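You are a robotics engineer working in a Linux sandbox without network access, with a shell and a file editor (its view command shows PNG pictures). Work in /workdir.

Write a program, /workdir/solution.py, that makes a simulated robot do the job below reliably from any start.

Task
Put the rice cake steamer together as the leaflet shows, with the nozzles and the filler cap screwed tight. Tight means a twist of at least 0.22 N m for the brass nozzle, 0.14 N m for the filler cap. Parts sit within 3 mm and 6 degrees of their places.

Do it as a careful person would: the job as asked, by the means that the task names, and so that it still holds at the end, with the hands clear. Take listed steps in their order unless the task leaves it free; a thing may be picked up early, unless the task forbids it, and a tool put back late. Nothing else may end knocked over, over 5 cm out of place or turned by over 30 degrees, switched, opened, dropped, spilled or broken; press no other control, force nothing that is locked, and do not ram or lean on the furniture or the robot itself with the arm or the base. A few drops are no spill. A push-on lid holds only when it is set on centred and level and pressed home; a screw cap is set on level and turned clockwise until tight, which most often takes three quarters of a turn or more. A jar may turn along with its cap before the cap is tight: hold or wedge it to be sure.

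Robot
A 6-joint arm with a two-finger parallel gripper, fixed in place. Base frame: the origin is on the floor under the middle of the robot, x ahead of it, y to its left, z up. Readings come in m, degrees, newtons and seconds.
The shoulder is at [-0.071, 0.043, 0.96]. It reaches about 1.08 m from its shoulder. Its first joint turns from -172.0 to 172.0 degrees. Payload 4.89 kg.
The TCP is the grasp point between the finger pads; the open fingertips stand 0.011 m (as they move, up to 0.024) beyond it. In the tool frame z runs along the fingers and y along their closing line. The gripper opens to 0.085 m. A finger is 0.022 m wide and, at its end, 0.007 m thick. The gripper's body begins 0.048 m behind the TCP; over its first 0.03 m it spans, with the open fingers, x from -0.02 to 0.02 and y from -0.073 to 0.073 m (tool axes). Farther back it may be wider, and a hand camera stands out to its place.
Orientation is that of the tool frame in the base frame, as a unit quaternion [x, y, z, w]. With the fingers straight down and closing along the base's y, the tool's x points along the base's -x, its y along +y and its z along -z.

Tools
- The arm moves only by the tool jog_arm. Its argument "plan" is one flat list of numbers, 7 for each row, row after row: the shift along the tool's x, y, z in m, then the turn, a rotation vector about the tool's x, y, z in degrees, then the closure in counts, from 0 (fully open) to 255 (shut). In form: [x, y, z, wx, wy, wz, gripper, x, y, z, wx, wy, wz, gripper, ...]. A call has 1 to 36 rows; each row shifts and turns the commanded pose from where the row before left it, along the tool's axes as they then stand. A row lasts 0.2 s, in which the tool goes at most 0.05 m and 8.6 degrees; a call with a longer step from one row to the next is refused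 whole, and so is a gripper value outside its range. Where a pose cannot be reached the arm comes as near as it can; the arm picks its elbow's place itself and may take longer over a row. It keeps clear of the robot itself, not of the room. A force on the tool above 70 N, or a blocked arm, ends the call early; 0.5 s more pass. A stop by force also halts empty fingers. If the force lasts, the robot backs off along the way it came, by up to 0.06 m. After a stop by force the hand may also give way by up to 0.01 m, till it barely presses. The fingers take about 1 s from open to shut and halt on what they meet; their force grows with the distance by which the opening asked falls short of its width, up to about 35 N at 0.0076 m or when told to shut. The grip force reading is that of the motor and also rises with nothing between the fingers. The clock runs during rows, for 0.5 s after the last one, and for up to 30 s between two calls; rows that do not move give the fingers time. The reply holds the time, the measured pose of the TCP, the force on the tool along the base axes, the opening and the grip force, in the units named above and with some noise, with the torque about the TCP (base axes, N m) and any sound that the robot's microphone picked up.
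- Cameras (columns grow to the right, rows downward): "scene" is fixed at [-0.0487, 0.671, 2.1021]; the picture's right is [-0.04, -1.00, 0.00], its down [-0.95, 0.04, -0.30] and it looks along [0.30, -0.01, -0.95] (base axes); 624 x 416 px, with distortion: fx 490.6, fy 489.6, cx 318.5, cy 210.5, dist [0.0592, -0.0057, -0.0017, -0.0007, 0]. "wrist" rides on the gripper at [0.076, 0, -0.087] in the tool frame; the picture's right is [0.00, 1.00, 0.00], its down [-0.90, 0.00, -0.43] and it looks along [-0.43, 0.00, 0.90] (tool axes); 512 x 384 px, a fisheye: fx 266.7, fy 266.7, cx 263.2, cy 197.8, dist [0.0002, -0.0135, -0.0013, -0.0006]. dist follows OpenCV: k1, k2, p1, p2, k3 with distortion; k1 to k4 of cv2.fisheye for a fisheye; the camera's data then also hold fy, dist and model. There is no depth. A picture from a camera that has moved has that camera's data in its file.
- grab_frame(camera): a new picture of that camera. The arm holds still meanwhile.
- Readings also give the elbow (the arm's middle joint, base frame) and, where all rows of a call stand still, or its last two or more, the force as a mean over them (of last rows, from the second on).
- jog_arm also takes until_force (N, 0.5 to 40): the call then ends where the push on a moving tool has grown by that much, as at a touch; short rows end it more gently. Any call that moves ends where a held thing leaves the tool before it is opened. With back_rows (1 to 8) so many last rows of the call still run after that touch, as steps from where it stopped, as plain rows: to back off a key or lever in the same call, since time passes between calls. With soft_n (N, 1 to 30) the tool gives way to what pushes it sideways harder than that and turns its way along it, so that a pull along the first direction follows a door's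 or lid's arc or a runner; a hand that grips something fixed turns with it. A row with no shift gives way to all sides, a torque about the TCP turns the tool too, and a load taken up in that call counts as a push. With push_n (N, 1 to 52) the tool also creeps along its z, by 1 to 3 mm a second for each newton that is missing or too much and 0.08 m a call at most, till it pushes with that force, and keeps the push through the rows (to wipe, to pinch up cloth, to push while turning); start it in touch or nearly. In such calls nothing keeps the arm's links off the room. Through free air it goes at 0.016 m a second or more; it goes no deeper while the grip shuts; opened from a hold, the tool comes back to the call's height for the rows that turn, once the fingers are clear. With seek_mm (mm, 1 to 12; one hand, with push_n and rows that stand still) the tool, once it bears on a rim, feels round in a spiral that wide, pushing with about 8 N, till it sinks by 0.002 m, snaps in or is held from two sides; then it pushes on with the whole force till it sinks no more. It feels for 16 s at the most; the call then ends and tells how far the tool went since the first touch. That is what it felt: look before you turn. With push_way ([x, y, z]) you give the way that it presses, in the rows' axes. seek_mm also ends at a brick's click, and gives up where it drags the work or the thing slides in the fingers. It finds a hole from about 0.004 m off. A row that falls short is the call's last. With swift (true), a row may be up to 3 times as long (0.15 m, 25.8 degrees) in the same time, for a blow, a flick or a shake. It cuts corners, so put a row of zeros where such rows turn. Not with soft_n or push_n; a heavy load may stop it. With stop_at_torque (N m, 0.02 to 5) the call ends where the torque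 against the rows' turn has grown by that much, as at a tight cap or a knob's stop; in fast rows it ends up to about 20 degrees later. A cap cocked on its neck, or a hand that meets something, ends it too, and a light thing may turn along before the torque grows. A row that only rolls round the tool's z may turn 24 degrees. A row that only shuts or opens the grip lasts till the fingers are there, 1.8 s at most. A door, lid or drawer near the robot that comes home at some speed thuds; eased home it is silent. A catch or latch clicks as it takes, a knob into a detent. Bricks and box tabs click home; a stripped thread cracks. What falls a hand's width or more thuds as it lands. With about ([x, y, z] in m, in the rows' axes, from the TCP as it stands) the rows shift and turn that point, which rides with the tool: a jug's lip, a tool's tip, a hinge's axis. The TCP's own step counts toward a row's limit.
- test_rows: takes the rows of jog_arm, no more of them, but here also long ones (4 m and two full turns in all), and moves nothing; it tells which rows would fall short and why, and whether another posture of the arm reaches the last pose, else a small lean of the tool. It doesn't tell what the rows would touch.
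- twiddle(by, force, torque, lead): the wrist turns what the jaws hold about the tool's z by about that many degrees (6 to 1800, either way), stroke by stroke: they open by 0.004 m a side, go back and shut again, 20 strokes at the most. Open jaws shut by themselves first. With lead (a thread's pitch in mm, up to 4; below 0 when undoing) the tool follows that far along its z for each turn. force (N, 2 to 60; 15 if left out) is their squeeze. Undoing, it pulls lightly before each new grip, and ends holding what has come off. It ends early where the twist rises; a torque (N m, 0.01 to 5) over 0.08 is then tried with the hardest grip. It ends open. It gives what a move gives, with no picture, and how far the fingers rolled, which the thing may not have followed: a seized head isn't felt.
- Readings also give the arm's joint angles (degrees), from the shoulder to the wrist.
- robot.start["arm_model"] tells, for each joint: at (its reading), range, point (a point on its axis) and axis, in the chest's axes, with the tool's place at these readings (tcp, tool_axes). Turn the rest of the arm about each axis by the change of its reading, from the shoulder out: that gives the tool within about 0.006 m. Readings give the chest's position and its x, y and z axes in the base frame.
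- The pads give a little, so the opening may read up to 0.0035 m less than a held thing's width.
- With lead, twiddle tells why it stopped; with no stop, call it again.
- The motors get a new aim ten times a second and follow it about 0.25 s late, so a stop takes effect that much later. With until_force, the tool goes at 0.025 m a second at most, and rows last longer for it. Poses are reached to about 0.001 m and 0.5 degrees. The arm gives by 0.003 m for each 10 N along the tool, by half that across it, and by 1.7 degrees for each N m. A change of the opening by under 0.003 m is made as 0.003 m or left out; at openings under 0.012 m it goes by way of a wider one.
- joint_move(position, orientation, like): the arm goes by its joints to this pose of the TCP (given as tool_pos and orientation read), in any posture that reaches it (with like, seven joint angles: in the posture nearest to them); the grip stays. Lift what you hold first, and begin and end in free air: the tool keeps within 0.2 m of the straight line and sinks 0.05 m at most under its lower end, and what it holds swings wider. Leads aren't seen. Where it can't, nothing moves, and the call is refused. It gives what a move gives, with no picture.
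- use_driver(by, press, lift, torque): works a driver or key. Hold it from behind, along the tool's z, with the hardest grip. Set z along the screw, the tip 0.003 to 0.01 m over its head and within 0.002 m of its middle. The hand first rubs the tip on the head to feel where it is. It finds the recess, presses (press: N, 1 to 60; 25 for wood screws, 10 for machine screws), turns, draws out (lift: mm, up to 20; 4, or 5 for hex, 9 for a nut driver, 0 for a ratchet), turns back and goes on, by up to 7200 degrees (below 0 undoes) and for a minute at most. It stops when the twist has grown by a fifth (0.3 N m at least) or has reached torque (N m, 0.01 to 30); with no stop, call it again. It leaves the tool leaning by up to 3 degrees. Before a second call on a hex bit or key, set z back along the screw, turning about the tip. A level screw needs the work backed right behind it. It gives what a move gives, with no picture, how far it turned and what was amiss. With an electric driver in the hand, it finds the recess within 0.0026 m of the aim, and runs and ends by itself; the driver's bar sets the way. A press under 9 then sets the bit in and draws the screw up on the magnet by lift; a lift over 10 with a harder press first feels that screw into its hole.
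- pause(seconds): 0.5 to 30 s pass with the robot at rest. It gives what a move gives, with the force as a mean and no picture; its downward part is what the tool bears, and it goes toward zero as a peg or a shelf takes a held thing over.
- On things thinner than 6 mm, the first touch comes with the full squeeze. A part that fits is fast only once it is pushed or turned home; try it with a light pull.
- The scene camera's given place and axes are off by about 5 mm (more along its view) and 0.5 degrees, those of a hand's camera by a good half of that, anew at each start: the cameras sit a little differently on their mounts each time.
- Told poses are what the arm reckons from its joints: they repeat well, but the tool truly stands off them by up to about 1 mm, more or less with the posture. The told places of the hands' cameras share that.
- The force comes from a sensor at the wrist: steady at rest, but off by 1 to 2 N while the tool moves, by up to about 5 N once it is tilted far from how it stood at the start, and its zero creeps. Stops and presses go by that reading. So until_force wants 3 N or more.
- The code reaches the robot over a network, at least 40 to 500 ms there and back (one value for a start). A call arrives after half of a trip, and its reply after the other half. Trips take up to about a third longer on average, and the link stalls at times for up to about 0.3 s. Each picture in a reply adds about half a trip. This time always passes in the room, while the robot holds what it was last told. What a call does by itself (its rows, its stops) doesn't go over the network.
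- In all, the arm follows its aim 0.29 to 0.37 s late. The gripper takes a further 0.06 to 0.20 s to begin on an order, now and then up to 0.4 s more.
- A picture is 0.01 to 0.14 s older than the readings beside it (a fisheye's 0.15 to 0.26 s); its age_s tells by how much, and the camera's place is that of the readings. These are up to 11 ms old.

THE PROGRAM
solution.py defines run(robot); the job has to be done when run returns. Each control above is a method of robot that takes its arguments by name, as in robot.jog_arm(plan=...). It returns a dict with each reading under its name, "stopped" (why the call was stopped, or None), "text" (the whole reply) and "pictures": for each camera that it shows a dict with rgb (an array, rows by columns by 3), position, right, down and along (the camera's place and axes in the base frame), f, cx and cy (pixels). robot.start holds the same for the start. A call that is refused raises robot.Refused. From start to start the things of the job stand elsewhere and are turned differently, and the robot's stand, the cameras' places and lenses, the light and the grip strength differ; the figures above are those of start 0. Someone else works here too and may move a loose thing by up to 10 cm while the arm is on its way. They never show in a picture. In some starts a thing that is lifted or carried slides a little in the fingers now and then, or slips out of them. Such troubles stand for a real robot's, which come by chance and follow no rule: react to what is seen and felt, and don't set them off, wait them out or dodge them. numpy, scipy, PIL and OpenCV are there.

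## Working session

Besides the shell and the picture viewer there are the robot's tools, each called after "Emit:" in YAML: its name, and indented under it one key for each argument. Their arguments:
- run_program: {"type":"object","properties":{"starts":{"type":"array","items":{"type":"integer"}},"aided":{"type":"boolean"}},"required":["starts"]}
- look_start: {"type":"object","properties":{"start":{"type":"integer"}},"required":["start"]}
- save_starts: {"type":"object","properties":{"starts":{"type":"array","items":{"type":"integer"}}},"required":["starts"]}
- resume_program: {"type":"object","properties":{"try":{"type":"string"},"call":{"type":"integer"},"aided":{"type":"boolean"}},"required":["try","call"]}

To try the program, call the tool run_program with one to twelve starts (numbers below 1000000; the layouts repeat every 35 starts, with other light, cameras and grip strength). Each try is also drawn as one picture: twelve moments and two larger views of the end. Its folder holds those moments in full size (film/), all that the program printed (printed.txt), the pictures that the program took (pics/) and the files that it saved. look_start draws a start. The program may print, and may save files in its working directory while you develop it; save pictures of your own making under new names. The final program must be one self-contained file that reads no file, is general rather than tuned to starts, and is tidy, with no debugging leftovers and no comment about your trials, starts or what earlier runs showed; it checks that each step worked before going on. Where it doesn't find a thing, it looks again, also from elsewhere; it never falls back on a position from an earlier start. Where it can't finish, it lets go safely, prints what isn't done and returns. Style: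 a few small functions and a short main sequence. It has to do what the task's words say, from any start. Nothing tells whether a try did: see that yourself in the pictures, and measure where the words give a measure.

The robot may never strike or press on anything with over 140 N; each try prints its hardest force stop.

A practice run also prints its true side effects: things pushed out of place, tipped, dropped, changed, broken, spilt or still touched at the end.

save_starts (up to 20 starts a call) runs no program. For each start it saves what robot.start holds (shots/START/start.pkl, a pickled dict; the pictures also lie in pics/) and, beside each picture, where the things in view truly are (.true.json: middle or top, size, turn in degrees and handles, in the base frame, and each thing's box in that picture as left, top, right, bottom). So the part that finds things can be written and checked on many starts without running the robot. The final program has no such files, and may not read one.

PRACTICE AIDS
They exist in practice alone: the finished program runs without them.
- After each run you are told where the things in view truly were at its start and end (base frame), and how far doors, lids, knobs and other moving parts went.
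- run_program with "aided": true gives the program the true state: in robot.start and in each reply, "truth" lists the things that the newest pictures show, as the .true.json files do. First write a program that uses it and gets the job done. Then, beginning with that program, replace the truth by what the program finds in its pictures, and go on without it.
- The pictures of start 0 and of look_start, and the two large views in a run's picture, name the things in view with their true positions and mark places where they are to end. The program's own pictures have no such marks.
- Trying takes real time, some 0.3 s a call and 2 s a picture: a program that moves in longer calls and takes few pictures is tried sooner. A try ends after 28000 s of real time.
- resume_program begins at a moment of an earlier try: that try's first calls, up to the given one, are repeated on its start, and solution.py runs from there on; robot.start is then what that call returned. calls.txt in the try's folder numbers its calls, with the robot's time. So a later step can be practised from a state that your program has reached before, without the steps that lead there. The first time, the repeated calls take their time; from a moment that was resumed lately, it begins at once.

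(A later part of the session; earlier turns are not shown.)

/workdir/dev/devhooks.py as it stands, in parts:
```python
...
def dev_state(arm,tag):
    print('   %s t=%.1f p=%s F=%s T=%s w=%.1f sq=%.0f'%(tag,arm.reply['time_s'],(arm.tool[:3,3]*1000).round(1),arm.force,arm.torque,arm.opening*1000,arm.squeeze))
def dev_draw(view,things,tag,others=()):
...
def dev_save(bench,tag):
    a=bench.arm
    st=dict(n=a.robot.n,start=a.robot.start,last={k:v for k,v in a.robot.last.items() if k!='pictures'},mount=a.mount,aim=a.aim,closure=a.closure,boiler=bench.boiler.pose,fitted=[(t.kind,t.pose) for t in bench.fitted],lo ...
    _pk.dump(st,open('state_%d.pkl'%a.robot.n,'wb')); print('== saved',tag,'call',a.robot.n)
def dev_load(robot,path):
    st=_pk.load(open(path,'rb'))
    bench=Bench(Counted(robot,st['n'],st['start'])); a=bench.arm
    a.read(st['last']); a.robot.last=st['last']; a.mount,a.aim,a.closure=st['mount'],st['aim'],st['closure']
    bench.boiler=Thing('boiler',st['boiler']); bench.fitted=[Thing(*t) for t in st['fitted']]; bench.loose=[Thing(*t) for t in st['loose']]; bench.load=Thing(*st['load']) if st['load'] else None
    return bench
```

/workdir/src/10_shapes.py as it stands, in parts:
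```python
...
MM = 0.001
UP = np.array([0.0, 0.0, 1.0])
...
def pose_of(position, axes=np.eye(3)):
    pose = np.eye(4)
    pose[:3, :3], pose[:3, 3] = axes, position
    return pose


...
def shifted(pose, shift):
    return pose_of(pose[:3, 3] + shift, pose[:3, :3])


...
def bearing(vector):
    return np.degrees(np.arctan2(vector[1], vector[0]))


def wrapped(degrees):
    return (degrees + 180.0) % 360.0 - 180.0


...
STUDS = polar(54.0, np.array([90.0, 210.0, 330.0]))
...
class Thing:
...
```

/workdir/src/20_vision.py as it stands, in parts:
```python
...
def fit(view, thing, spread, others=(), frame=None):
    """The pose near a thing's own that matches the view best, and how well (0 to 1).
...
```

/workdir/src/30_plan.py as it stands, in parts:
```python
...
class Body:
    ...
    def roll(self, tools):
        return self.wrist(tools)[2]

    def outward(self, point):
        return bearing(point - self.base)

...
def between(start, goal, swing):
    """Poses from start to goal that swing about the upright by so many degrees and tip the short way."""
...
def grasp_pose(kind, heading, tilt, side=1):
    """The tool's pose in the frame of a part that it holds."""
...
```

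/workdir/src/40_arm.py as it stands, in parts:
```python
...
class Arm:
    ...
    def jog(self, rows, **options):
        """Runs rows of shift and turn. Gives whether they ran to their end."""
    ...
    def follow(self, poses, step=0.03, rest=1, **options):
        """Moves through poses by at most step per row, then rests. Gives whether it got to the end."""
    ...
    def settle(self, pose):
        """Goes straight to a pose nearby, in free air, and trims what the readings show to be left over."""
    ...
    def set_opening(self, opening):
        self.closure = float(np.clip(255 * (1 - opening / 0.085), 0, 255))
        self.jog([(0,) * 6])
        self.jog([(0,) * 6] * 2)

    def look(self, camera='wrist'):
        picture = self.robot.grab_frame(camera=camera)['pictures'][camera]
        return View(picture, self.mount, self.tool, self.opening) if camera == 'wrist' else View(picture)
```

```bash
cd /workdir; cat dev/devhooks.py dev/build.py dev/x1.py dev/x2.py; cat runs/009_start0/printed.txt | cut -c1-260
```

```text
import pickle as _pk
np.set_printoptions(suppress=True, precision=4, linewidth=200)
NAMES={'steamer boiler':'boiler','drip dish':'dish','bamboo tube':'tube','rattan sleeve':'sleeve','push stick':'stick','brass nozzle':'nozzle','filler cap':'cap'}
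_N=[0]
def dev_reply(arm, reply):
    extra=[l for l in reply['text'].split('\n') if l.split(':')[0] not in ('time_s','mean force','tool_pos','orientation','force','wrist_torque','opening','gripper_force','joint angles','elbow','chest position','chest axes',"joints allow a turn about the tool's z of") and l.strip()]
    if extra: print('   t=%.1f'%reply['time_s'],' | '.join(extra)[:230])
def dev_state(arm,tag):
    print('   %s t=%.1f p=%s F=%s T=%s w=%.1f sq=%.0f'%(tag,arm.reply['time_s'],(arm.tool[:3,3]*1000).round(1),arm.force,arm.torque,arm.opening*1000,arm.squeeze))
def dev_draw(view,things,tag,others=()):
    s=2
    im=cv2.resize(np.asarray(view.lens['rgb'])[:,:,::-1],None,fx=s,fy=s,interpolation=cv2.INTER_CUBIC)
    for t in things:
        p,n=outline(view,t,[o for o in list(things)+list(others) if o is not t])
        if len(p):
            for q in view.pixels(moved(t.pose,p)): cv2.circle(im,tuple(int(v) for v in np.rint(((q+.5)*s-.5)*16)),10,(0,255,0),-1,cv2.LINE_AA,4)
    _N[0]+=1
    cv2.imwrite('v%03d_%s.jpg'%(_N[0],tag),im,[cv2.IMWRITE_JPEG_QUALITY,88])
    lens={k:v for k,v in view.lens.items()}
    _pk.dump(dict(lens=lens,pose=view.pose,tool=view.tool,opening=view.opening,things=[(t.kind,t.pose) for t in things],others=[(t.kind,t.pose) for t in others]),open('v%03d_%s.pkl'%(_N[0],tag),'wb'))
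def dev_loose(bench,view):
    print('   loose',' '.join('%s(%.1f,%.1f)'%(t.kind,t.foot[0]*1000,t.foot[1]*1000) for t in bench.loose))
    dev_draw(view,bench.loose,'loose')

class Counted:
    def __init__(s,robot,n=0,start=None): s._r=robot; s.n=n; s.start=start or robot.start; s.last=robot.start
    def __getattr__(s,name):
        f=getattr(s._r,name)
        def g(**k):
            s.n+=1; r=f(**k)
            if 'tool_pos' in r: s.last=r
            return r
        return g
def dev_save(bench,tag):
    a=bench.arm
    st=dict(n=a.robot.n,start=a.robot.start,last={k:v for k,v in a.robot.last.items() if k!='pictures'},mount=a.mount,aim=a.aim,closure=a.closure,boiler=bench.boiler.pose,fitted=[(t.kind,t.pose) for t in bench.fitted],loose=[(t.kind,t.pose) for t in bench.loose],load=(bench.load.kind,bench.load.pose) if bench.load else None)
    _pk.dump(st,open('state_%d.pkl'%a.robot.n,'wb')); print('== saved',tag,'call',a.robot.n)
def dev_load(robot,path):
    st=_pk.load(open(path,'rb'))
    bench=Bench(Counted(robot,st['n'],st['start'])); a=bench.arm
    a.read(st['last']); a.robot.last=st['last']; a.mount,a.aim,a.closure=st['mount'],st['aim'],st['closure']
    bench.boiler=Thing('boiler',st['boiler']); bench.fitted=[Thing(*t) for t in st['fitted']]; bench.loose=[Thing(*t) for t in st['loose']]; bench.load=Thing(*st['load']) if st['load'] else None
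    return bench
import sys,glob,re
final='final' in sys.argv
extra=[a for a in sys.argv[1:] if a.endswith('.py')]
s=''.join(open(f).read() for f in sorted(glob.glob('src/*.py')))
if final: s=''.join(l for l in s.splitlines(True) if '#DEV' not in l).rstrip()+'\n'
else: s+=open('dev/devhooks.py').read()+''.join(open(f).read() for f in extra)
open('solution.py','w').write(s)
compile(s,'solution.py','exec')
def hover_look(bench, thing, grasp):
    arm=bench.arm; grip=GRIPS[thing.kind]
    arm.closure=float(255*(1-(grip.width+grip.play)/85))
    rise=(thing.shape.height-grip.low+22)*MM
    bench.travel(shifted(thing.pose@grasp,UP*rise))
    view=arm.look()
    pose,q=fit(view,thing,(2,2,0.3,0,0,2 if thing.kind=='dish' else 0),bench.things(thing))
    print('pick',thing.kind,(pose[:3,3]*1000).round(1),q); thing.pose=pose; dev_draw(view,[thing],'pick')
    tool=pose@grasp
    arm.settle(shifted(tool,UP*rise)); dev_state(arm,'above')
    ok=arm.follow([tool],0.005,until_force=5); dev_state(arm,'down')
    arm.set_opening(0); dev_state(arm,'shut')
    bench.loose.remove(thing); bench.load=Thing(thing.kind,np.linalg.inv(arm.tool)@thing.pose)
    arm.follow([shifted(arm.aim,UP*0.03)],0.008); dev_state(arm,'lifted')

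def measure_load(bench,view,tag):
    arm=bench.arm; load=bench.load; grip=GRIPS[load.kind]
    frame=arm.tool@pose_of((0,0,0.012))
    t=Thing(load.kind,arm.tool@load.pose)
    pose,q=fit(view,t,(2,0.7,2,2,3,2) if load.kind=='dish' else (2,0.5,2,0.5,3,0),(),frame)
    new=np.linalg.inv(arm.tool)@pose
    print('load',load.kind,'shift',((new-load.pose)[:3,3]*1000).round(2),'turn',turn_of(new[:3,:3]@load.pose[:3,:3].T).round(2),'lean %.2f'%lean_of(pose),q)
    load.pose=new
    return Thing(load.kind,pose)

def run(robot):
    bench=Bench(robot); arm=bench.arm
    find_boiler(bench); calibrate(bench); survey(bench)
    dish=[t for t in bench.loose if t.kind=='dish'][0]
    seats=[pose_of(UP*0.078,turn(UP*a)) for a in (0,120,240)]
    cost,grasp,goal=plan_grasp(bench.body,dish,[bench.boiler.pose@s for s in seats],bench.things(dish),bench.body.roll(arm.tool))
    print(cost,grasp,bench.body.wrist(dish.pose@grasp)[1:],bench.body.wrist(goal@grasp)[1:])
    seat=np.linalg.inv(bench.boiler.pose)@goal
    hover_look(bench,dish,grasp)
    view=arm.look(); t=measure_load(bench,view,'a'); dev_draw(view,[t],'held')
    tool=bench.boiler.pose@seat@np.linalg.inv(bench.load.pose)
    bench.travel(shifted(tool,UP*0.045-polar(0.0,bearing(tool[:3,0]))))
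    view=arm.look(); t=measure_load(bench,view,'b'); dev_draw(view,[t],'held')
    tool=bench.boiler.pose@seat@np.linalg.inv(bench.load.pose)
    arm.settle(shifted(tool,UP*0.022)); dev_state(arm,'above')
    view=arm.look(); t=measure_load(bench,view,'c'); dev_draw(view,[t,bench.boiler],'held')
    tool=bench.boiler.pose@seat@np.linalg.inv(bench.load.pose)
    arm.settle(shifted(tool,UP*0.022)); print('err',(arm.tool-tool)[:3,3]*1000)
    for i in range(12):
        ok=arm.follow([shifted(arm.aim,-UP*0.002)],0.002,rest=2); dev_state(arm,'lower %.1f'%((arm.tool-tool)[2,3]*1000))
        if arm.force[2]>5: break
    view=arm.look(); t=measure_load(bench,view,'d'); dev_draw(view,[t,bench.boiler],'held')
    arm.set_opening(0.018); arm.follow([shifted(arm.aim,UP*0.04)]); bench.load=None
    view=bench.look_at(bench.boiler.foot+UP*0.08,0.2,140,15)
    d=Thing('dish',bench.boiler.pose@seat)
    pose,q=fit(view,d,(2,2,2,2,2,2),[bench.boiler]); print(np.linalg.inv(d.pose)@pose,q)
    d.pose=pose; dev_draw(view,[d,bench.boiler],'done')
def hover_look(bench, thing, grasp):
    arm=bench.arm; grip=GRIPS[thing.kind]
    arm.closure=float(255*(1-(grip.width+grip.play)/85))
    rise=(thing.shape.height-grip.low+22)*MM
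    bench.travel(shifted(thing.pose@grasp,UP*rise))
    view=arm.look()
    pose,q=fit(view,thing,(2,2,0.3,0,0,2 if thing.kind=='dish' else 0),bench.things(thing))
    print('pick',thing.kind,(pose[:3,3]*1000).round(1),q); thing.pose=pose; dev_draw(view,[thing],'pick')
    tool=pose@grasp
    arm.settle(shifted(tool,UP*rise)); dev_state(arm,'above')
    ok=arm.follow([tool],0.005,until_force=5); dev_state(arm,'down')
    arm.set_opening(0); dev_state(arm,'shut')
    bench.loose.remove(thing); bench.load=Thing(thing.kind,np.linalg.inv(arm.tool)@thing.pose)
    arm.follow([shifted(arm.aim,UP*0.03)],0.008); dev_state(arm,'lifted')

def measure_load(bench,view,tag):
    arm=bench.arm; load=bench.load; grip=GRIPS[load.kind]
    frame=arm.tool@pose_of((0,0,0.012))
    t=Thing(load.kind,arm.tool@load.pose)
    pose,q=fit(view,t,(2,0.7,2,2,3,2) if load.kind=='dish' else (2,0.5,2,0.5,3,0),(),frame)
    new=np.linalg.inv(arm.tool)@pose
    print('load',load.kind,'shift',((new-load.pose)[:3,3]*1000).round(2),'turn',turn_of(new[:3,:3]@load.pose[:3,:3].T).round(2),'lean %.2f'%lean_of(pose),q)
    load.pose=new
    return Thing(load.kind,pose)


def run(robot):
    bench=dev_load(robot,'/workdir/runs/008_start0/state_82.pkl'); arm=bench.arm
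    noz=Thing('nozzle',bench.boiler.pose@pose_of((STUDS[2]+UP*85.5)*MM)); bench.load=None
    total=60
    for k in range(3):
        arm.set_opening(0.032); dev_state(arm,'open')
        h=bench.body.outward(noz.foot)+180+140
        tool=pose_of(noz.foot)@grasp_pose('nozzle',h,0)
        rough=bench.body.roll(arm.tool)-bench.body.roll(tool)
        sw=rough+wrapped(bearing(tool[:3,1])-bearing(arm.aim[:3,1])-rough)
        up=UP*0.025
        arm.follow([shifted(arm.aim,up)]+between(shifted(arm.aim,up),shifted(tool,up),sw),rest=2)
        view=arm.look(); pose,q=fit(view,noz,(1,1,2,0,0,0),bench.fitted); print('seen',(np.linalg.inv(bench.boiler.pose)@pose)[:3,3]*1000,q); dev_draw(view,[Thing('nozzle',pose)],'noz')
        arm.settle(tool); arm.set_opening(0); dev_state(arm,'shut')
        for i in range(14):
            arm.jog([(0,0,0,0,0,10)]*2+[(0,)*6]*2,push_n=3); total+=20
            dev_state(arm,'turn %d'%total)
            if abs(arm.torque[2])>0.2: break
        if abs(arm.torque[2])>0.2: break
        noz.pose[2,3]+=arm.tool[2,3]-tool[2,3]
    dev_save(bench,'rise')
    for i in range(12):
        arm.jog([(0,0,0,0,0,2)]+[(0,)*6]*2); total+=2
        dev_state(arm,'turn %d %.1f'%(total,bearing(arm.tool[:3,0])))
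        if abs(arm.torque[2])>0.6: break
    arm.set_opening(0.032); dev_state(arm,'open')
    arm.follow([shifted(arm.aim,up)],rest=2)
    view=arm.look(); pose,q=fit(view,noz,(1,1,2,0,0,0),bench.fitted); print('seen',(np.linalg.inv(bench.boiler.pose)@pose)[:3,3]*1000,q); dev_draw(view,[Thing('nozzle',pose)],'noz')
   open t=147.4 p=[490.  723.  864.2] F=[-0.4  0.  -0.1] T=[ 0.02 -0.04 -0.01] w=32.0 sq=0
seen [ 46.7183 -27.8939  85.3512] 0.9549910426139832
   shut t=165.3 p=[492.1 726.2 862.7] F=[ 0.2 -1.6  0.4] T=[-0.06 -0.07  0.02] w=22.1 sq=35
   turn 80 t=166.8 p=[492.3 725.9 862.5] F=[ 1.6 -4.5  3.3] T=[-0.1   0.01  0.06] w=22.1 sq=35
   turn 100 t=168.2 p=[492.3 725.5 862.4] F=[ 1.5 -4.2  1.7] T=[-0.03 -0.04  0.06] w=22.1 sq=34
   turn 120 t=169.7 p=[492.2 725.1 862.4] F=[-1.4 -5.1  3.8] T=[-0.03 -0.04  0.05] w=22.1 sq=35
   turn 140 t=171.2 p=[492.  725.  862.3] F=[-1.7 -8.1  4.3] T=[-0.05 -0.06  0.05] w=22.1 sq=34
   turn 160 t=172.7 p=[491.7 725.1 862.1] F=[-1.  -6.9  2.2] T=[-0.04 -0.04  0.05] w=22.1 sq=35
   turn 180 t=174.2 p=[491.2 725.2 862.1] F=[-0.2 -4.1  2.4] T=[-0.2   0.05  0.05] w=22.1 sq=35
   turn 200 t=175.7 p=[490.9 725.3 862. ] F=[-3.  -4.8  3.3] T=[-0.16 -0.03  0.05] w=22.1 sq=35
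   turn 220 t=177.2 p=[490.7 725.6 861.9] F=[-2.9 -4.9  2.5] T=[0.03 0.18 0.04] w=22.1 sq=35
   turn 240 t=178.7 p=[490.5 725.6 861.6] F=[-3.  -4.9  2.8] T=[0.01 0.01 0.05] w=22.1 sq=35
   turn 260 t=180.2 p=[490.4 725.9 861.5] F=[-3.5 -5.7  2.3] T=[ 0.03 -0.05  0.05] w=22.1 sq=35
   turn 280 t=181.7 p=[490.7 726.3 861.4] F=[-2.4 -2.1  4.5] T=[0.   0.07 0.05] w=22.1 sq=34
   turn 300 t=183.2 p=[490.8 726.6 861.3] F=[-3.5 -1.4  4.3] T=[-0.03  0.02  0.04] w=22.1 sq=35
   turn 320 t=184.7 p=[491.1 726.8 861.2] F=[-3.7 -1.5  4.5] T=[0.04 0.01 0.04] w=22.1 sq=35
   turn 340 t=186.1 p=[491.1 726.8 861. ] F=[-3.  -0.1  2.6] T=[-0.02  0.16  0.05] w=22.1 sq=35
   open t=188.3 p=[491.4 727.  860. ] F=[0.6 0.3 2.7] T=[-0.02  0.02  0.02] w=32.3 sq=0
seen [ 46.6982 -27.5206  83.5028] 0.9118598699569702
   shut t=204.1 p=[491.6 726.1 861. ] F=[-1.  -3.2  3.4] T=[-0.05  0.01  0.04] w=21.6 sq=35
   turn 360 t=205.6 p=[491.6 726.1 860.9] F=[-1.1 -3.8  2.6] T=[-0.04  0.    0.06] w=21.6 sq=35
   turn 380 t=207.0 p=[491.5 726.  860.8] F=[-1.4 -4.6  2.5] T=[ 0.07 -0.03  0.06] w=21.6 sq=35
   turn 400 t=208.6 p=[491.5 726.  860.7] F=[-1.1 -3.5  2.1] T=[-0.06  0.01  0.04] w=21.6 sq=35
   turn 420 t=210.1 p=[491.5 725.9 860.6] F=[-1.1 -3.2  2.3] T=[-0.14 -0.02  0.05] w=21.6 sq=35
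   turn 440 t=211.6 p=[491.4 726.  860.5] F=[-1.2 -4.1  2.1] T=[-0.06  0.03  0.06] w=21.6 sq=34
   turn 460 t=213.1 p=[491.3 726.  860.4] F=[-1.5 -3.6  2.1] T=[-0.06 -0.04  0.05] w=21.6 sq=35
   turn 480 t=214.6 p=[491.3 726.1 860.3] F=[-1.8 -5.2  4.2] T=[0.04 0.   0.05] w=21.6 sq=34
   turn 500 t=216.1 p=[491.3 726.1 860.2] F=[-2.  -4.7  3.9] T=[-0.02 -0.05  0.06] w=21.6 sq=35
   turn 520 t=217.6 p=[491.3 726.1 860.1] F=[-1.6 -5.3  3.8] T=[0.05 0.   0.05] w=21.6 sq=35
   turn 540 t=219.1 p=[491.3 726.1 860. ] F=[-1.4 -4.6  2.6] T=[ 0.03 -0.02  0.07] w=21.6 sq=35
   turn 560 t=220.6 p=[491.3 726.1 859.9] F=[-0.8 -4.4  2.4] T=[0.02 0.05 0.06] w=21.6 sq=35
   turn 580 t=222.1 p=[491.4 726.1 859.8] F=[-1.4 -4.7  1.9] T=[ 0.06 -0.04  0.04] w=21.6 sq=35
   turn 600 t=223.6 p=[491.4 726.2 859.7] F=[-1.  -4.4  2. ] T=[0.   0.04 0.05] w=21.6 sq=35
   turn 620 t=225.1 p=[491.4 726.2 859.6] F=[-1.6 -4.4  3.9] T=[-0.06  0.    0.05] w=21.6 sq=35
   open t=227.7 p=[491.4 726.1 859.6] F=[-0.2 -0.2 -0.2] T=[ 0.04 -0.02  0.02] w=32.0 sq=0
seen [ 46.8866 -27.3378  82.1731] 0.927407443523407
   shut t=244.2 p=[491.4 726.  859.8] F=[-0.7 -2.1  3.9] T=[-0.05  0.05 -0.01] w=22.1 sq=35
   turn 640 t=245.7 p=[491.4 726.  859.7] F=[-0.9 -2.2  3.3] T=[-0.23 -0.03  0.06] w=22.1 sq=35
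   turn 660 t=247.2 p=[491.4 725.9 859.6] F=[ 0.  -2.2  2.9] T=[-0.22  0.11  0.05] w=22.1 sq=35
   turn 680 t=248.7 p=[491.4 725.9 859.5] F=[-1.  -2.7  3.5] T=[-0.23  0.03  0.05] w=22.1 sq=34
   turn 700 t=250.2 p=[491.4 725.8 859.4] F=[-1.  -3.6  2.6] T=[-0.01 -0.02  0.05] w=22.1 sq=35
   turn 720 t=251.7 p=[491.3 725.8 859.3] F=[-1.1 -3.1  3. ] T=[-0.05 -0.01  0.06] w=22.1 sq=34
   turn 740 t=253.2 p=[491.4 725.7 859.2] F=[-0.6 -2.9  3.1] T=[-0.08  0.06  0.05] w=22.1 sq=35
   turn 760 t=254.7 p=[491.3 725.8 859.1] F=[-0.5 -3.7  2.7] T=[0.   0.07 0.03] w=21.6 sq=34
   turn 780 t=256.2 p=[491.6 726.1 859. ] F=[ 0.1 -0.7  2.9] T=[-0.13 -0.01  0.05] w=21.6 sq=35
   turn 800 t=257.7 p=[491.8 726.  858.9] F=[-0.8 -4.   2.7] T=[ 0.08 -0.05  0.06] w=21.6 sq=35
   turn 820 t=259.1 p=[491.8 725.9 858.8] F=[-0.9 -3.7  2.8] T=[ 0.04 -0.05  0.06] w=21.6 sq=35
   turn 840 t=260.6 p=[491.8 725.8 858.7] F=[ 0.3 -2.4  0.7] T=[-0.3   0.06 -0.02] w=21.6 sq=35
   turn 860 t=262.1 p=[491.8 725.6 858.6] F=[-0.5 -3.4  2.7] T=[-0.22 -0.02  0.05] w=21.6 sq=35
   turn 880 t=263.6 p=[491.7 725.5 858.5] F=[-0.5 -3.4  4.7] T=[-0.28  0.04  0.05] w=21.6 sq=35
   turn 900 t=265.1 p=[491.6 725.5 858.4] F=[-0.9 -4.2  2.3] T=[-0.07 -0.03  0.06] w=21.6 sq=35
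== saved rise call 150
   turn 902 97.4 t=266.5 p=[491.6 725.4 858.4] F=[-0.7 -4.6  2.9] T=[-0.05  0.    0.04] w=21.6 sq=35
   turn 904 95.4 t=267.8 p=[491.5 725.5 858.4] F=[-0.5 -4.2  2.9] T=[-0.06  0.01  0.03] w=21.6 sq=35
   turn 906 93.6 t=269.2 p=[491.5 725.4 858.4] F=[-0.4 -4.5  2.7] T=[-0.07  0.06  0.04] w=21.6 sq=35
   turn 908 91.5 t=270.5 p=[491.5 725.5 858.4] F=[-0.6 -4.3  2.6] T=[-0.02  0.02  0.06] w=21.6 sq=35
   turn 910 89.5 t=271.8 p=[491.5 725.5 858.4] F=[-0.5 -4.4  2.7] T=[-0.01  0.03  0.05] w=21.6 sq=35
   turn 912 87.6 t=273.1 p=[491.5 725.4 858.4] F=[-0.5 -4.4  3. ] T=[-0.01  0.04  0.04] w=21.6 sq=34
   turn 914 85.5 t=274.4 p=[491.5 725.5 858.3] F=[-0.1 -4.7  2.7] T=[0.02 0.07 0.06] w=21.6 sq=35
   turn 916 83.5 t=275.6 p=[491.5 725.5 858.3] F=[-0.6 -4.3  3.2] T=[-0.03 -0.01  0.06] w=21.6 sq=34
   turn 918 81.4 t=276.9 p=[491.4 725.5 858.3] F=[-0.8 -4.3  3.3] T=[-0.04 -0.05  0.05] w=21.6 sq=35
   turn 920 79.6 t=278.2 p=[491.4 725.5 858.3] F=[-0.7 -4.5  3. ] T=[-0.02  0.    0.06] w=21.6 sq=35
   turn 922 77.5 t=279.5 p=[491.4 725.5 858.3] F=[-0.8 -3.9  3.3] T=[-0.08 -0.04  0.04] w=21.6 sq=35
   turn 924 75.3 t=280.8 p=[491.4 725.5 858.3] F=[-1.  -4.4  2.7] T=[-0.03 -0.03  0.06] w=21.6 sq=35
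   open t=283.4 p=[491.4 725.5 858.3] F=[-0.3 -0.1  0.2] T=[ 0.01 -0.04  0.03] w=32.0 sq=0
seen [ 47.0845 -27.5437  81.3627] 0.9204576015472412
```

View /workdir/start0/pics/000_scene.png

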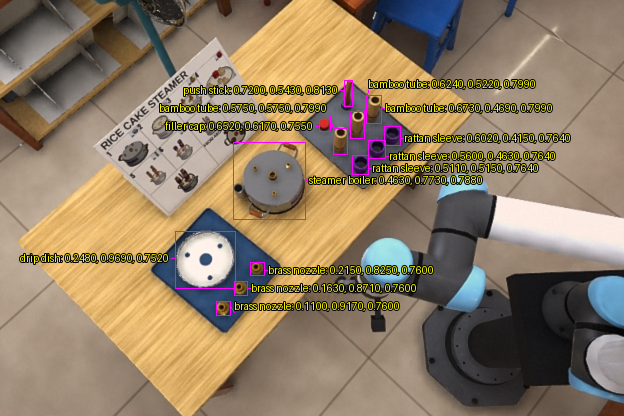

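```bash
cd /workdir; ls runs/009_start0 runs/008_start0; tail -5 runs/009_start0/calls.txt | cut -c1-200; cat dev/lib0.py dev/t_detect.py dev/grid.py
```

```text
runs/008_start0:
calls.txt
film
film.png
pics
printed.txt
solution.py
state_60.pkl
state_76.pkl
state_82.pkl
v001_pick.jpg
v001_pick.pkl
v002_held.jpg
v002_held.pkl
v003_held.jpg
v003_held.pkl

runs/009_start0:
calls.txt
film
film.png
pics
printed.txt
solution.py
state_150.pkl
v001_noz.jpg
v001_noz.pkl
v002_noz.jpg
v002_noz.pkl
v003_noz.jpg
v003_noz.pkl
v004_noz.jpg
v004_noz.pkl
162 280.8 s jog_arm
163 282.3 s jog_arm
164 283.4 s jog_arm
165 284.7 s jog_arm
166 284.8 s grab_frame
import numpy as np, cv2
from scipy.spatial.transform import Rotation as Rot

def cam_axes(c): return np.array([c['right'],c['down'],c['along']],float)
def Kmat(c): return np.array([[c['f'],0,c['cx']],[0,c.get('fy',c['f']),c['cy']],[0,0,1.]])
def rays(c,px):
    px=np.array(px,float).reshape(-1,1,2).copy()
    if c.get('model')=='fisheye': n=cv2.fisheye.undistortPoints(px,Kmat(c),np.array(c['dist'],float))
    else: n=cv2.undistortPoints(px,Kmat(c),np.array(c['dist'],float))
    n=np.c_[n.reshape(-1,2),np.ones(len(n))]
    d=n@cam_axes(c)
    return d/np.linalg.norm(d,axis=1,keepdims=True)
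def back(c,px,z):
    d=rays(c,px);p=np.array(c['position'],float)
    return p+d*((z-p[2])/d[:,2])[:,None]
def proj(c,P):
    P=np.asarray(P,float); sh=P.shape[:-1]
    q=(P.reshape(-1,3)-np.array(c['position']))@cam_axes(c).T
    k=c['dist']
    if c.get('model')=='fisheye':
        r=np.hypot(q[:,0],q[:,1]); t=np.arctan2(r,q[:,2]); t2=t*t
        s=t*(1+t2*(k[0]+t2*(k[1]+t2*(k[2]+t2*k[3]))))/np.maximum(r,1e-9)
        x,y=q[:,0]*s,q[:,1]*s
    else:
        a,b=q[:,0]/q[:,2],q[:,1]/q[:,2]; r2=a*a+b*b; g=1+r2*(k[0]+r2*(k[1]+r2*k[4]))
        x=a*g+2*k[2]*a*b+k[3]*(r2+2*a*a); y=b*g+k[2]*(r2+2*b*b)+2*k[3]*a*b
    return np.stack([c['f']*x+c['cx'],c.get('fy',c['f'])*y+c['cy']],-1).reshape(*sh,2)
import json
def load(path):
    c=json.load(open(path+'.json')); c['rgb']=cv2.imread(path+'.png')[:,:,::-1].copy()
    for k in ('position','right','down','along','dist'): c[k]=np.array(c[k],float)
    return c
def plane_view(c,o,u,v,w,h):
    X,Y=np.meshgrid(np.arange(w),np.arange(h))
    P=np.array(o)+X[...,None]*np.array(u)+Y[...,None]*np.array(v)
    m=proj(c,P).astype(np.float32)
    return cv2.remap(c['rgb'],m[...,0],m[...,1],cv2.INTER_CUBIC)
import sys,glob,time,pickle,json;sys.path.insert(0,'dev')
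import lib0
exec(open('src/10_shapes.py').read()+open('src/20_vision.py').read())
np.set_printoptions(suppress=True,precision=1)
NAMES={'steamer boiler':'boiler','drip dish':'dish','bamboo tube':'tube','rattan sleeve':'sleeve','push stick':'stick','brass nozzle':'nozzle','filler cap':'cap'}
def toolof(c):
    A=np.array([c['right'],c['down'],c['along']]).T; s,k=0.4297,0.903
    B=np.array([[0,1,0],[-k,0,-s],[-s,0,k]]).T
    R=Rotation.from_matrix(A@B.T).as_matrix()
    return pose_of(c['position']-R@[0.0762,0,-0.0863],R)
def draw(view,things,im=None,s=2,others=()):
    if im is None: im=cv2.resize(view.lens['rgb'][:,:,::-1],None,fx=s,fy=s,interpolation=cv2.INTER_CUBIC)
    for t in things:
        p,n=outline(view,t,[o for o in list(things)+list(others) if o is not t])
        if len(p):
            for q in view.pixels(moved(t.pose,p)): cv2.circle(im,tuple(int(v) for v in np.rint(((q+.5)*s-.5)*16)),12,(0,255,0),-1,cv2.LINE_AA,4)
    return im
if __name__=='__main__':
    x=pickle.load(open('dev/mount0.pkl','rb'));mount=pose_of(x[:3]/1000,Rotation.from_rotvec(x[3:]/1000).as_matrix())
    T=[(NAMES[t['name']],np.array(t['centre'][:2])) for t in json.load(open('shots/0/pics/000_scene.true.json'))['things'] if t['name'] in NAMES]
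    ims=[]
    for k in sys.argv[1:]:
        c=lib0.load(f'runs/005_start0/pics/{k}_wrist');v=View(c,mount,toolof(c),0.085);th=[]
        for kind in SHAPES:
            t0=time.time()
            F=detect(v,kind,np.r_[v.pose[:2,3],0.74 if kind=='boiler' else 0.744],0.3,count=1 if kind in TURNS else 5)
            print(k,kind,'%.1fs'%(time.time()-t0),end=': ')
            for p,q,s in F:
                e=min((p[:2,3]-xy for kk,xy in T if kk==kind),key=np.linalg.norm)*1000
                print(e,'%.1f'%bearing(p[:,0]) if kind in TURNS else '','q%.2f s%.2f'%(q,s),end=' | ')
                if q>0.5: th.append(Thing(kind,p))
            print()
        ims.append(draw(v,th))
    cv2.imwrite('dev/a.png',np.vstack([np.hstack(ims[i:i+2]) for i in range(0,len(ims),2)]))
import sys,cv2,numpy as np
# grid.py out cols scale files...
out,cols,sc=sys.argv[1],int(sys.argv[2]),float(sys.argv[3])
ims=[]
for f in sys.argv[4:]:
    im=cv2.imread(f); im=cv2.resize(im,None,fx=sc,fy=sc,interpolation=cv2.INTER_CUBIC)
    cv2.putText(im,f.split('/')[-1][:-4],(3,14),0,0.5,(0,255,255),1); ims.append(im)
h=max(i.shape[0] for i in ims);w=max(i.shape[1] for i in ims)
ims=[cv2.copyMakeBorder(i,0,h-i.shape[0],0,w-i.shape[1],0) for i in ims]
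while len(ims)%cols: ims.append(np.zeros_like(ims[0]))
cv2.imwrite(out,np.vstack([np.hstack(ims[i:i+cols]) for i in range(0,len(ims),cols)]))
```

```bash
cd /workdir; cat > dev/x3.py <<'EOF'
def run(robot):
    bench=dev_load(robot,'/workdir/runs/009_start0/state_150.pkl'); arm=bench.arm
    noz=Thing('nozzle',bench.boiler.pose@pose_of((STUDS[2]+UP*81.4)*MM)); bench.load=None
    total=900
    up=UP*0.025
    def regrip():
        arm.set_opening(0.032); dev_state(arm,'open')
        h=bench.body.outward(noz.foot)+180+140
        tool=pose_of(noz.foot)@grasp_pose('nozzle',h,0)
        rough=bench.body.roll(arm.tool)-bench.body.roll(tool)
        sw=rough+wrapped(bearing(tool[:3,1])-bearing(arm.aim[:3,1])-rough)
        arm.follow([shifted(arm.aim,up)]+between(shifted(arm.aim,up),shifted(tool,up),sw),rest=2)
        arm.settle(tool); arm.set_opening(0); dev_state(arm,'shut')
    regrip()
    dev_save(bench,'gripped')
    for i in range(50):
        arm.jog([(0,0,0,0,0,5)]+[(0,)*6]*2); total+=5
        dev_state(arm,'turn %d %.1f'%(total,bearing(arm.tool[:3,0])))
        if abs(arm.torque[2])>0.12: break
    dev_save(bench,'rise')
    for i in range(30):
        arm.jog([(0,0,0,0,0,2)]+[(0,)*6]*2); total+=2
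        dev_state(arm,'turn %d %.1f'%(total,bearing(arm.tool[:3,0])))
        if abs(arm.torque[2])>1.0: break
    arm.set_opening(0.032); dev_state(arm,'open')
    arm.follow([shifted(arm.aim,up)],rest=2)
    view=arm.look(); pose,q=fit(view,noz,(1,1,2,0,0,0),bench.fitted); print('seen',(np.linalg.inv(bench.boiler.pose)@pose)[:3,3]*1000,q); dev_draw(view,[Thing('nozzle',pose)],'noz')
EOF
python3 dev/build.py dev/x3.py
```

```text
(no output)
```

Emit:
resume_program:
  try: "009_start0"
  call: 150
  aided: true

```text
start 0: the program ran to its end; ended at 381 s after 83 calls; force stops 0; side effects: none; picture: runs/010_start0/film.png
truly, at the start (base frame, m): steamer boiler middle [0.463, 0.773, 0.788], turned -26.0 degrees; drip dish middle [0.248, 0.969, 0.752], turned -16.0 degrees; bamboo tube middle [0.575, 0.575, 0.799], turned -47.0 degrees; rattan sleeve middle [0.511, 0.515, 0.764], turned -47.0 degrees; bamboo tube middle [0.624, 0.522, 0.799], turned -7.0 degrees; rattan sleeve middle [0.56, 0.463, 0.764], turned -47.0 degrees; bamboo tube middle [0.673, 0.469, 0.799], turned 33.0 degrees; rattan sleeve middle [0.602, 0.415, 0.764], turned 51.0 degrees; push stick middle [0.72, 0.543, 0.813], turned -47.0 degrees; brass nozzle middle [0.11, 0.917, 0.76], turned -41.0 degrees; brass nozzle middle [0.163, 0.871, 0.76], turned -41.0 degrees; brass nozzle middle [0.215, 0.825, 0.76], turned -41.0 degrees; filler cap middle [0.652, 0.617, 0.755], turned -47.0 degrees
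truly, at the end (base frame, m): steamer boiler middle [0.463, 0.773, 0.788], turned -26.0 degrees; drip dish middle [0.462, 0.77, 0.826], turned -26.0 degrees; bamboo tube middle [0.575, 0.575, 0.799], turned -47.0 degrees; rattan sleeve middle [0.511, 0.515, 0.764], turned -47.0 degrees; bamboo tube middle [0.624, 0.522, 0.799], turned -7.0 degrees; rattan sleeve middle [0.56, 0.463, 0.764], turned -47.0 degrees; rattan sleeve middle [0.602, 0.415, 0.764], turned 51.0 degrees; push stick middle [0.72, 0.543, 0.813], turned -47.0 degrees; brass nozzle middle [0.11, 0.917, 0.76], turned -41.0 degrees; brass nozzle middle [0.163, 0.871, 0.76], turned -41.0 degrees; brass nozzle middle [0.492, 0.726, 0.837], turned -54.0 degrees; bamboo tube tray middle [0.62, 0.519, 0.752], turned -47.0 degrees; leaflet middle [0.597, 1.004, 0.873], turned -44.0 degrees; drip dish tray middle [0.222, 0.939, 0.747], turned -41.0 degrees
 1121 158.4 t=348.0 p=[491.6 725.9 858. ] F=[-1.  -3.5  0.3] T=[ 0.   -0.12  0.15] w=22.1 sq=35
   turn 1123 156.5 t=349.3 p=[491.5 725.9 858.1] F=[-0.8 -2.9  0.2] T=[-0.24  0.05  0.22] w=22.1 sq=34
   turn 1125 154.3 t=350.6 p=[491.5 725.9 858.1] F=[-0.3 -2.5 -0.5] T=[-0.28 -0.01  0.18] w=22.1 sq=35
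   turn 1127 152.5 t=351.9 p=[491.4 726.2 858.4] F=[-0.7 -3.1 -0.5] T=[-0.17  0.03  0.17] w=22.1 sq=34
   turn 1129 150.3 t=353.2 p=[491.4 726.3 858.5] F=[-1.8 -4.  -0.1] T=[-0.17 -0.04  0.11] w=22.1 sq=34
   turn 1131 148.4 t=354.5 p=[491.2 726.2 858.5] F=[-0.1  0.5  0.1] T=[-0.16  0.06  0.08] w=22.1 sq=35
   turn 1133 146.3 t=355.8 p=[491.3 726.2 858.6] F=[-0.3  0.1  0.1] T=[-0.05 -0.02  0.08] w=22.1 sq=35
   turn 1135 144.3 t=357.1 p=[491.3 726.2 858.7] F=[-0.3  0.3  0.1] T=[ 0.   -0.04  0.02] w=21.6 sq=35
   turn 1137 142.2 t=358.3 p=[491.2 726.3 858.7] F=[-0.3  0.9  0.1] T=[-0.21  0.07  0.08] w=21.6 sq=35
   turn 1139 140.5 t=359.6 p=[491.2 726.3 858.8] F=[-0.1  0.7 -0.3] T=[-0.01 -0.04  0.22] w=21.1 sq=35
   turn 1141 138.7 t=360.9 p=[491.2 726.3 858.8] F=[ 0.   0.6 -0.2] T=[-0.13  0.05  0.33] w=21.6 sq=35
   turn 1143 136.7 t=362.2 p=[491.2 726.4 858.9] F=[ 0.2  0.5 -0.6] T=[-0.09  0.06  0.36] w=21.6 sq=35
   turn 1145 134.5 t=363.5 p=[491.2 726.4 858.9] F=[-0.1  0.5 -0.1] T=[-0.07 -0.01  0.3 ] w=22.1 sq=35
   turn 1147 132.6 t=364.8 p=[491.1 726.4 859.1] F=[-0.5 -0.1  0.1] T=[-0.04 -0.04  0.27] w=22.1 sq=34
   turn 1149 130.7 t=366.1 p=[491.  726.5 859.1] F=[-0.6  0.7  0.1] T=[ 0.01 -0.14  0.21] w=22.1 sq=35
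   turn 1151 128.4 t=367.4 p=[491.  726.5 859.2] F=[-0.6 -0.3  0.2] T=[ 0.   -0.05  0.23] w=22.1 sq=35
   turn 1153 126.8 t=368.7 p=[491.  726.6 859.2] F=[-0.4  0.   0.1] T=[ 0.05 -0.1   0.18] w=22.1 sq=35
   turn 1155 124.2 t=370.8 p=[491.  726.6 859.2] F=[-0.4  0.   0.7] T=[-0.07  0.04  0.11] w=22.1 sq=34
   turn 1157 122.3 t=372.1 p=[491.  726.6 859.2] F=[-0.3  0.6 -0.3] T=[-0.01 -0.12  0.13] w=22.1 sq=35
   turn 1159 120.3 t=373.4 p=[491.  726.6 859.2] F=[-0.6 -0.2  0.5] T=[ 0.03 -0.11  0.1 ] w=22.1 sq=35
   turn 1161 118.4 t=374.7 p=[491.  726.7 859.1] F=[0.4 1.  0.2] T=[-0.08  0.    0.12] w=22.1 sq=35
   turn 1163 116.2 t=376.0 p=[491.  726.7 859.1] F=[0.1 0.5 0.4] T=[-0.11  0.06  0.03] w=22.1 sq=34
   turn 1165 114.1 t=377.3 p=[491.1 726.7 859.1] F=[-0.1  0.7 -0.1] T=[ 0.   -0.13 -0.01] w=21.6 sq=35
   open t=379.6 p=[491.1 726.7 859.1] F=[-0.4  1.  -0.2] T=[-0.15 -0.04  0.02] w=32.0 sq=0
seen [ 46.894  -27.3582  80.6586] 0.8758060336112976
```

```bash
cd /workdir; cat runs/010_start0/printed.txt | cut -c1-200
```

```text
   open t=267.7 p=[491.6 725.4 858.4] F=[-0.1  0.5 -0.5] T=[-0.06 -0.01  0.01] w=32.0 sq=0
   shut t=283.9 p=[491.8 725.9 858.8] F=[ 0.5 -1.3  0.8] T=[-0.19  0.08  0.01] w=22.1 sq=35
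== saved gripped call 158
   turn 905 14.3 t=285.2 p=[491.8 725.8 858.8] F=[ 0.2 -0.1  0.1] T=[ 0.01 -0.05  0.02] w=22.1 sq=34
   turn 910 9.1 t=286.5 p=[491.8 725.8 858.7] F=[-1.1 -3.5  0.3] T=[-0.05 -0.06  0.05] w=22.1 sq=34
   turn 915 4.2 t=287.8 p=[491.8 725.7 858.7] F=[-0.6 -3.6  1. ] T=[-0.02  0.02  0.07] w=22.1 sq=36
   turn 920 -0.8 t=289.0 p=[491.9 725.7 858.7] F=[-0.6 -3.8  1. ] T=[0.03 0.06 0.06] w=22.1 sq=35
   turn 925 -5.7 t=290.3 p=[491.9 725.7 858.7] F=[-0.8 -4.3  0.3] T=[0.1  0.02 0.06] w=22.1 sq=35
   turn 930 -10.9 t=291.6 p=[491.9 725.7 858.4] F=[-0.7 -3.9  0.8] T=[0.04 0.01 0.06] w=22.1 sq=35
   turn 935 -15.7 t=292.9 p=[491.9 725.7 858.4] F=[-1.4 -3.8  0.5] T=[ 0.03 -0.09  0.06] w=22.1 sq=35
   turn 940 -20.6 t=294.2 p=[491.8 725.7 858.4] F=[-1.  -3.4  1. ] T=[-0.04 -0.03  0.05] w=22.1 sq=35
   turn 945 -25.8 t=295.5 p=[491.8 725.6 858.4] F=[-0.9 -3.8  0.9] T=[ 0.04 -0.01  0.05] w=22.1 sq=34
   turn 950 -30.7 t=296.8 p=[491.8 725.6 858.3] F=[-0.9 -3.3  0.5] T=[ 0.   -0.05  0.06] w=22.1 sq=35
   turn 955 -35.7 t=298.1 p=[491.8 725.6 858.3] F=[-1.1 -3.9  0.8] T=[ 0.02 -0.05  0.06] w=22.1 sq=34
   turn 960 -40.7 t=299.4 p=[491.7 725.6 858.3] F=[-0.6 -3.5  0.6] T=[-0.03  0.02  0.05] w=22.1 sq=35
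   turn 965 -45.9 t=300.6 p=[491.7 725.6 858.3] F=[-1.  -3.4  1.4] T=[-0.04 -0.01  0.06] w=22.1 sq=35
   turn 970 -50.9 t=301.9 p=[491.7 725.5 858.2] F=[-0.9 -2.9  1.1] T=[-0.07 -0.05  0.07] w=22.1 sq=35
   turn 975 -55.5 t=303.2 p=[491.6 725.5 858.2] F=[-1.  -3.5  0.9] T=[-0.01 -0.04  0.06] w=22.1 sq=35
   turn 980 -60.8 t=304.5 p=[491.6 725.5 858.2] F=[-0.9 -3.3  0.2] T=[-0.01 -0.04  0.06] w=22.1 sq=35
   turn 985 -65.7 t=305.8 p=[491.6 725.6 858.2] F=[-1.1 -3.3  0.8] T=[-0.04 -0.05  0.06] w=22.1 sq=35
   turn 990 -70.8 t=307.1 p=[491.5 725.5 858.1] F=[-1.  -3.5  1. ] T=[-0.02 -0.08  0.06] w=22.1 sq=35
   turn 995 -75.8 t=308.4 p=[491.5 725.6 858.1] F=[-1.4 -3.2  0.4] T=[-0.1  -0.11  0.06] w=22.1 sq=34
   turn 1000 -80.6 t=309.7 p=[491.5 725.5 858.1] F=[-0.9 -3.4  0.5] T=[-0.04 -0.06  0.06] w=22.1 sq=35
   turn 1005 -86.0 t=311.0 p=[491.4 725.5 858.1] F=[-0.7 -3.4  0.8] T=[-0.04 -0.01  0.  ] w=22.1 sq=35
   turn 1010 -91.0 t=312.3 p=[491.4 725.5 858. ] F=[-1.2 -4.   1.2] T=[-0.01 -0.03  0.01] w=22.1 sq=34
   turn 1015 -95.6 t=313.6 p=[491.4 725.6 858. ] F=[-0.8 -3.1  0.8] T=[-0.09 -0.02  0.06] w=22.1 sq=35
   turn 1020 -101.0 t=314.8 p=[491.4 725.6 858. ] F=[-0.7 -2.8  0.3] T=[-0.13 -0.09  0.05] w=22.1 sq=35
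   turn 1025 -105.8 t=316.1 p=[491.4 725.6 858. ] F=[-0.2 -2.5  0.6] T=[-0.07  0.09  0.04] w=22.1 sq=35
   turn 1030 -110.8 t=317.4 p=[491.2 725.6 858.3] F=[-0.7 -3.4  0. ] T=[-0.09 -0.08  0.07] w=22.1 sq=35
   turn 1035 -116.1 t=318.7 p=[491.2 725.7 858.3] F=[-0.7 -2.8  0.4] T=[-0.19 -0.06  0.06] w=22.1 sq=35
   turn 1040 -120.9 t=320.0 p=[491.2 725.7 858.3] F=[-0.5 -2.5  0.6] T=[-0.21 -0.08  0.04] w=22.1 sq=35
   turn 1045 -125.7 t=321.3 p=[491.2 725.7 858.3] F=[-0.7 -3.5  0.4] T=[-0.03 -0.05  0.03] w=22.1 sq=34
   turn 1050 -131.0 t=322.6 p=[491.2 725.7 858.3] F=[-0.4 -2.5  0.6] T=[-0.25 -0.06  0.03] w=22.1 sq=35
   turn 1055 -135.8 t=323.9 p=[491.2 725.8 858.2] F=[-0.5 -3.2  0.5] T=[-0.07  0.04  0.07] w=22.1 sq=35
   turn 1060 -140.8 t=325.2 p=[491.2 725.8 858.2] F=[-0.4 -3.4  0.2] T=[-0.08  0.01  0.07] w=22.1 sq=35
   turn 1065 -145.8 t=326.5 p=[491.3 725.8 858.2] F=[-1.2 -4.   0.4] T=[-0.06 -0.05  0.05] w=22.1 sq=35
   turn 1070 -150.7 t=327.8 p=[491.3 725.8 858.2] F=[ 0.1 -3.2  0.7] T=[-0.21  0.01  0.06] w=22.1 sq=35
   turn 1075 -155.7 t=329.1 p=[491.3 725.8 858.2] F=[-0.4 -4.   0.1] T=[-0.04  0.03  0.05] w=22.1 sq=35
   turn 1080 -160.7 t=330.4 p=[491.3 725.9 858.1] F=[-1.2 -4.3  0.4] T=[-0.01 -0.03  0.06] w=22.1 sq=35
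   turn 1085 -166.0 t=331.7 p=[491.2 725.9 858.1] F=[ 0.  -3.4  0.1] T=[-0.06  0.05  0.05] w=22.1 sq=35
   turn 1090 -170.6 t=333.0 p=[491.3 725.9 858.1] F=[-0.4 -4.6  0.1] T=[0.04 0.03 0.06] w=22.1 sq=35
   turn 1095 -175.9 t=334.2 p=[491.3 725.9 858.1] F=[-0.7 -3.7  0.1] T=[-0.06 -0.01  0.05] w=22.1 sq=34
   turn 1100 179.3 t=335.5 p=[491.9 725.9 857.6] F=[ 0.1 -3.6  0.3] T=[-0.11 -0.05  0.04] w=21.6 sq=34
   turn 1105 174.2 t=336.8 p=[491.6 725.9 857.6] F=[-1.  -3.4 -0.3] T=[-0.3   0.08  0.14] w=21.6 sq=35
== saved rise call 199
   turn 1107 172.3 t=338.1 p=[491.8 725.9 857.6] F=[-0.5 -4.2  0. ] T=[-0.04  0.    0.22] w=21.6 sq=35
   turn 1109 170.5 t=340.3 p=[491.9 725.8 857.7] F=[-0.2 -2.6  0.1] T=[-0.34  0.09  0.21] w=21.6 sq=34
   turn 1111 169.0 t=341.6 p=[491.9 725.8 857.7] F=[-0.5 -3.1  0. ] T=[-0.2   0.    0.35] w=21.6 sq=35
   turn 1113 166.4 t=342.9 p=[492.  725.7 857.8] F=[ 0.1 -2.8  0.2] T=[-0.11 -0.1   0.36] w=21.6 sq=35
   turn 1115 164.7 t=344.1 p=[491.7 725.9 857.9] F=[ 1.9 -2.3  0.3] T=[-0.09 -0.02  0.29] w=22.1 sq=34
   turn 1117 162.6 t=345.4 p=[491.6 725.8 857.9] F=[ 0.1 -3.   0.2] T=[-0.09 -0.04  0.29] w=22.1 sq=35
   turn 1119 160.7 t=346.7 p=[491.7 725.9 858. ] F=[-0.6 -3.9  0.3] T=[-0.14  0.05  0.27] w=22.1 sq=34
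   turn 1121 158.4 t=348.0 p=[491.6 725.9 858. ] F=[-1.  -3.5  0.3] T=[ 0.   -0.12  0.15] w=22.1 sq=35
   turn 1123 156.5 t=349.3 p=[491.5 725.9 858.1] F=[-0.8 -2.9  0.2] T=[-0.24  0.05  0.22] w=22.1 sq=34
   turn 1125 154.3 t=350.6 p=[491.5 725.9 858.1] F=[-0.3 -2.5 -0.5] T=[-0.28 -0.01  0.18] w=22.1 sq=35
   turn 1127 152.5 t=351.9 p=[491.4 726.2 858.4] F=[-0.7 -3.1 -0.5] T=[-0.17  0.03  0.17] w=22.1 sq=34
   turn 1129 150.3 t=353.2 p=[491.4 726.3 858.5] F=[-1.8 -4.  -0.1] T=[-0.17 -0.04  0.11] w=22.1 sq=34
   turn 1131 148.4 t=354.5 p=[491.2 726.2 858.5] F=[-0.1  0.5  0.1] T=[-0.16  0.06  0.08] w=22.1 sq=35
   turn 1133 146.3 t=355.8 p=[491.3 726.2 858.6] F=[-0.3  0.1  0.1] T=[-0.05 -0.02  0.08] w=22.1 sq=35
   turn 1135 144.3 t=357.1 p=[491.3 726.2 858.7] F=[-0.3  0.3  0.1] T=[ 0.   -0.04  0.02] w=21.6 sq=35
   turn 1137 142.2 t=358.3 p=[491.2 726.3 858.7] F=[-0.3  0.9  0.1] T=[-0.21  0.07  0.08] w=21.6 sq=35
   turn 1139 140.5 t=359.6 p=[491.2 726.3 858.8] F=[-0.1  0.7 -0.3] T=[-0.01 -0.04  0.22] w=21.1 sq=35
   turn 1141 138.7 t=360.9 p=[491.2 726.3 858.8] F=[ 0.   0.6 -0.2] T=[-0.13  0.05  0.33] w=21.6 sq=35
   turn 1143 136.7 t=362.2 p=[491.2 726.4 858.9] F=[ 0.2  0.5 -0.6] T=[-0.09  0.06  0.36] w=21.6 sq=35
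   turn 1145 134.5 t=363.5 p=[491.2 726.4 858.9] F=[-0.1  0.5 -0.1] T=[-0.07 -0.01  0.3 ] w=22.1 sq=35
   turn 1147 132.6 t=364.8 p=[491.1 726.4 859.1] F=[-0.5 -0.1  0.1] T=[-0.04 -0.04  0.27] w=22.1 sq=34
   turn 1149 130.7 t=366.1 p=[491.  726.5 859.1] F=[-0.6  0.7  0.1] T=[ 0.01 -0.14  0.21] w=22.1 sq=35
   turn 1151 128.4 t=367.4 p=[491.  726.5 859.2] F=[-0.6 -0.3  0.2] T=[ 0.   -0.05  0.23] w=22.1 sq=35
   turn 1153 126.8 t=368.7 p=[491.  726.6 859.2] F=[-0.4  0.   0.1] T=[ 0.05 -0.1   0.18] w=22.1 sq=35
   turn 1155 124.2 t=370.8 p=[491.  726.6 859.2] F=[-0.4  0.   0.7] T=[-0.07  0.04  0.11] w=22.1 sq=34
   turn 1157 122.3 t=372.1 p=[491.  726.6 859.2] F=[-0.3  0.6 -0.3] T=[-0.01 -0.12  0.13] w=22.1 sq=35
   turn 1159 120.3 t=373.4 p=[491.  726.6 859.2] F=[-0.6 -0.2  0.5] T=[ 0.03 -0.11  0.1 ] w=22.1 sq=35
   turn 1161 118.4 t=374.7 p=[491.  726.7 859.1] F=[0.4 1.  0.2] T=[-0.08  0.    0.12] w=22.1 sq=35
   turn 1163 116.2 t=376.0 p=[491.  726.7 859.1] F=[0.1 0.5 0.4] T=[-0.11  0.06  0.03] w=22.1 sq=34
   turn 1165 114.1 t=377.3 p=[491.1 726.7 859.1] F=[-0.1  0.7 -0.1] T=[ 0.   -0.13 -0.01] w=21.6 sq=35
   open t=379.6 p=[491.1 726.7 859.1] F=[-0.4  1.  -0.2] T=[-0.15 -0.04  0.02] w=32.0 sq=0
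seen [ 46.894  -27.3582  80.6586] 0.8758060336112976
```

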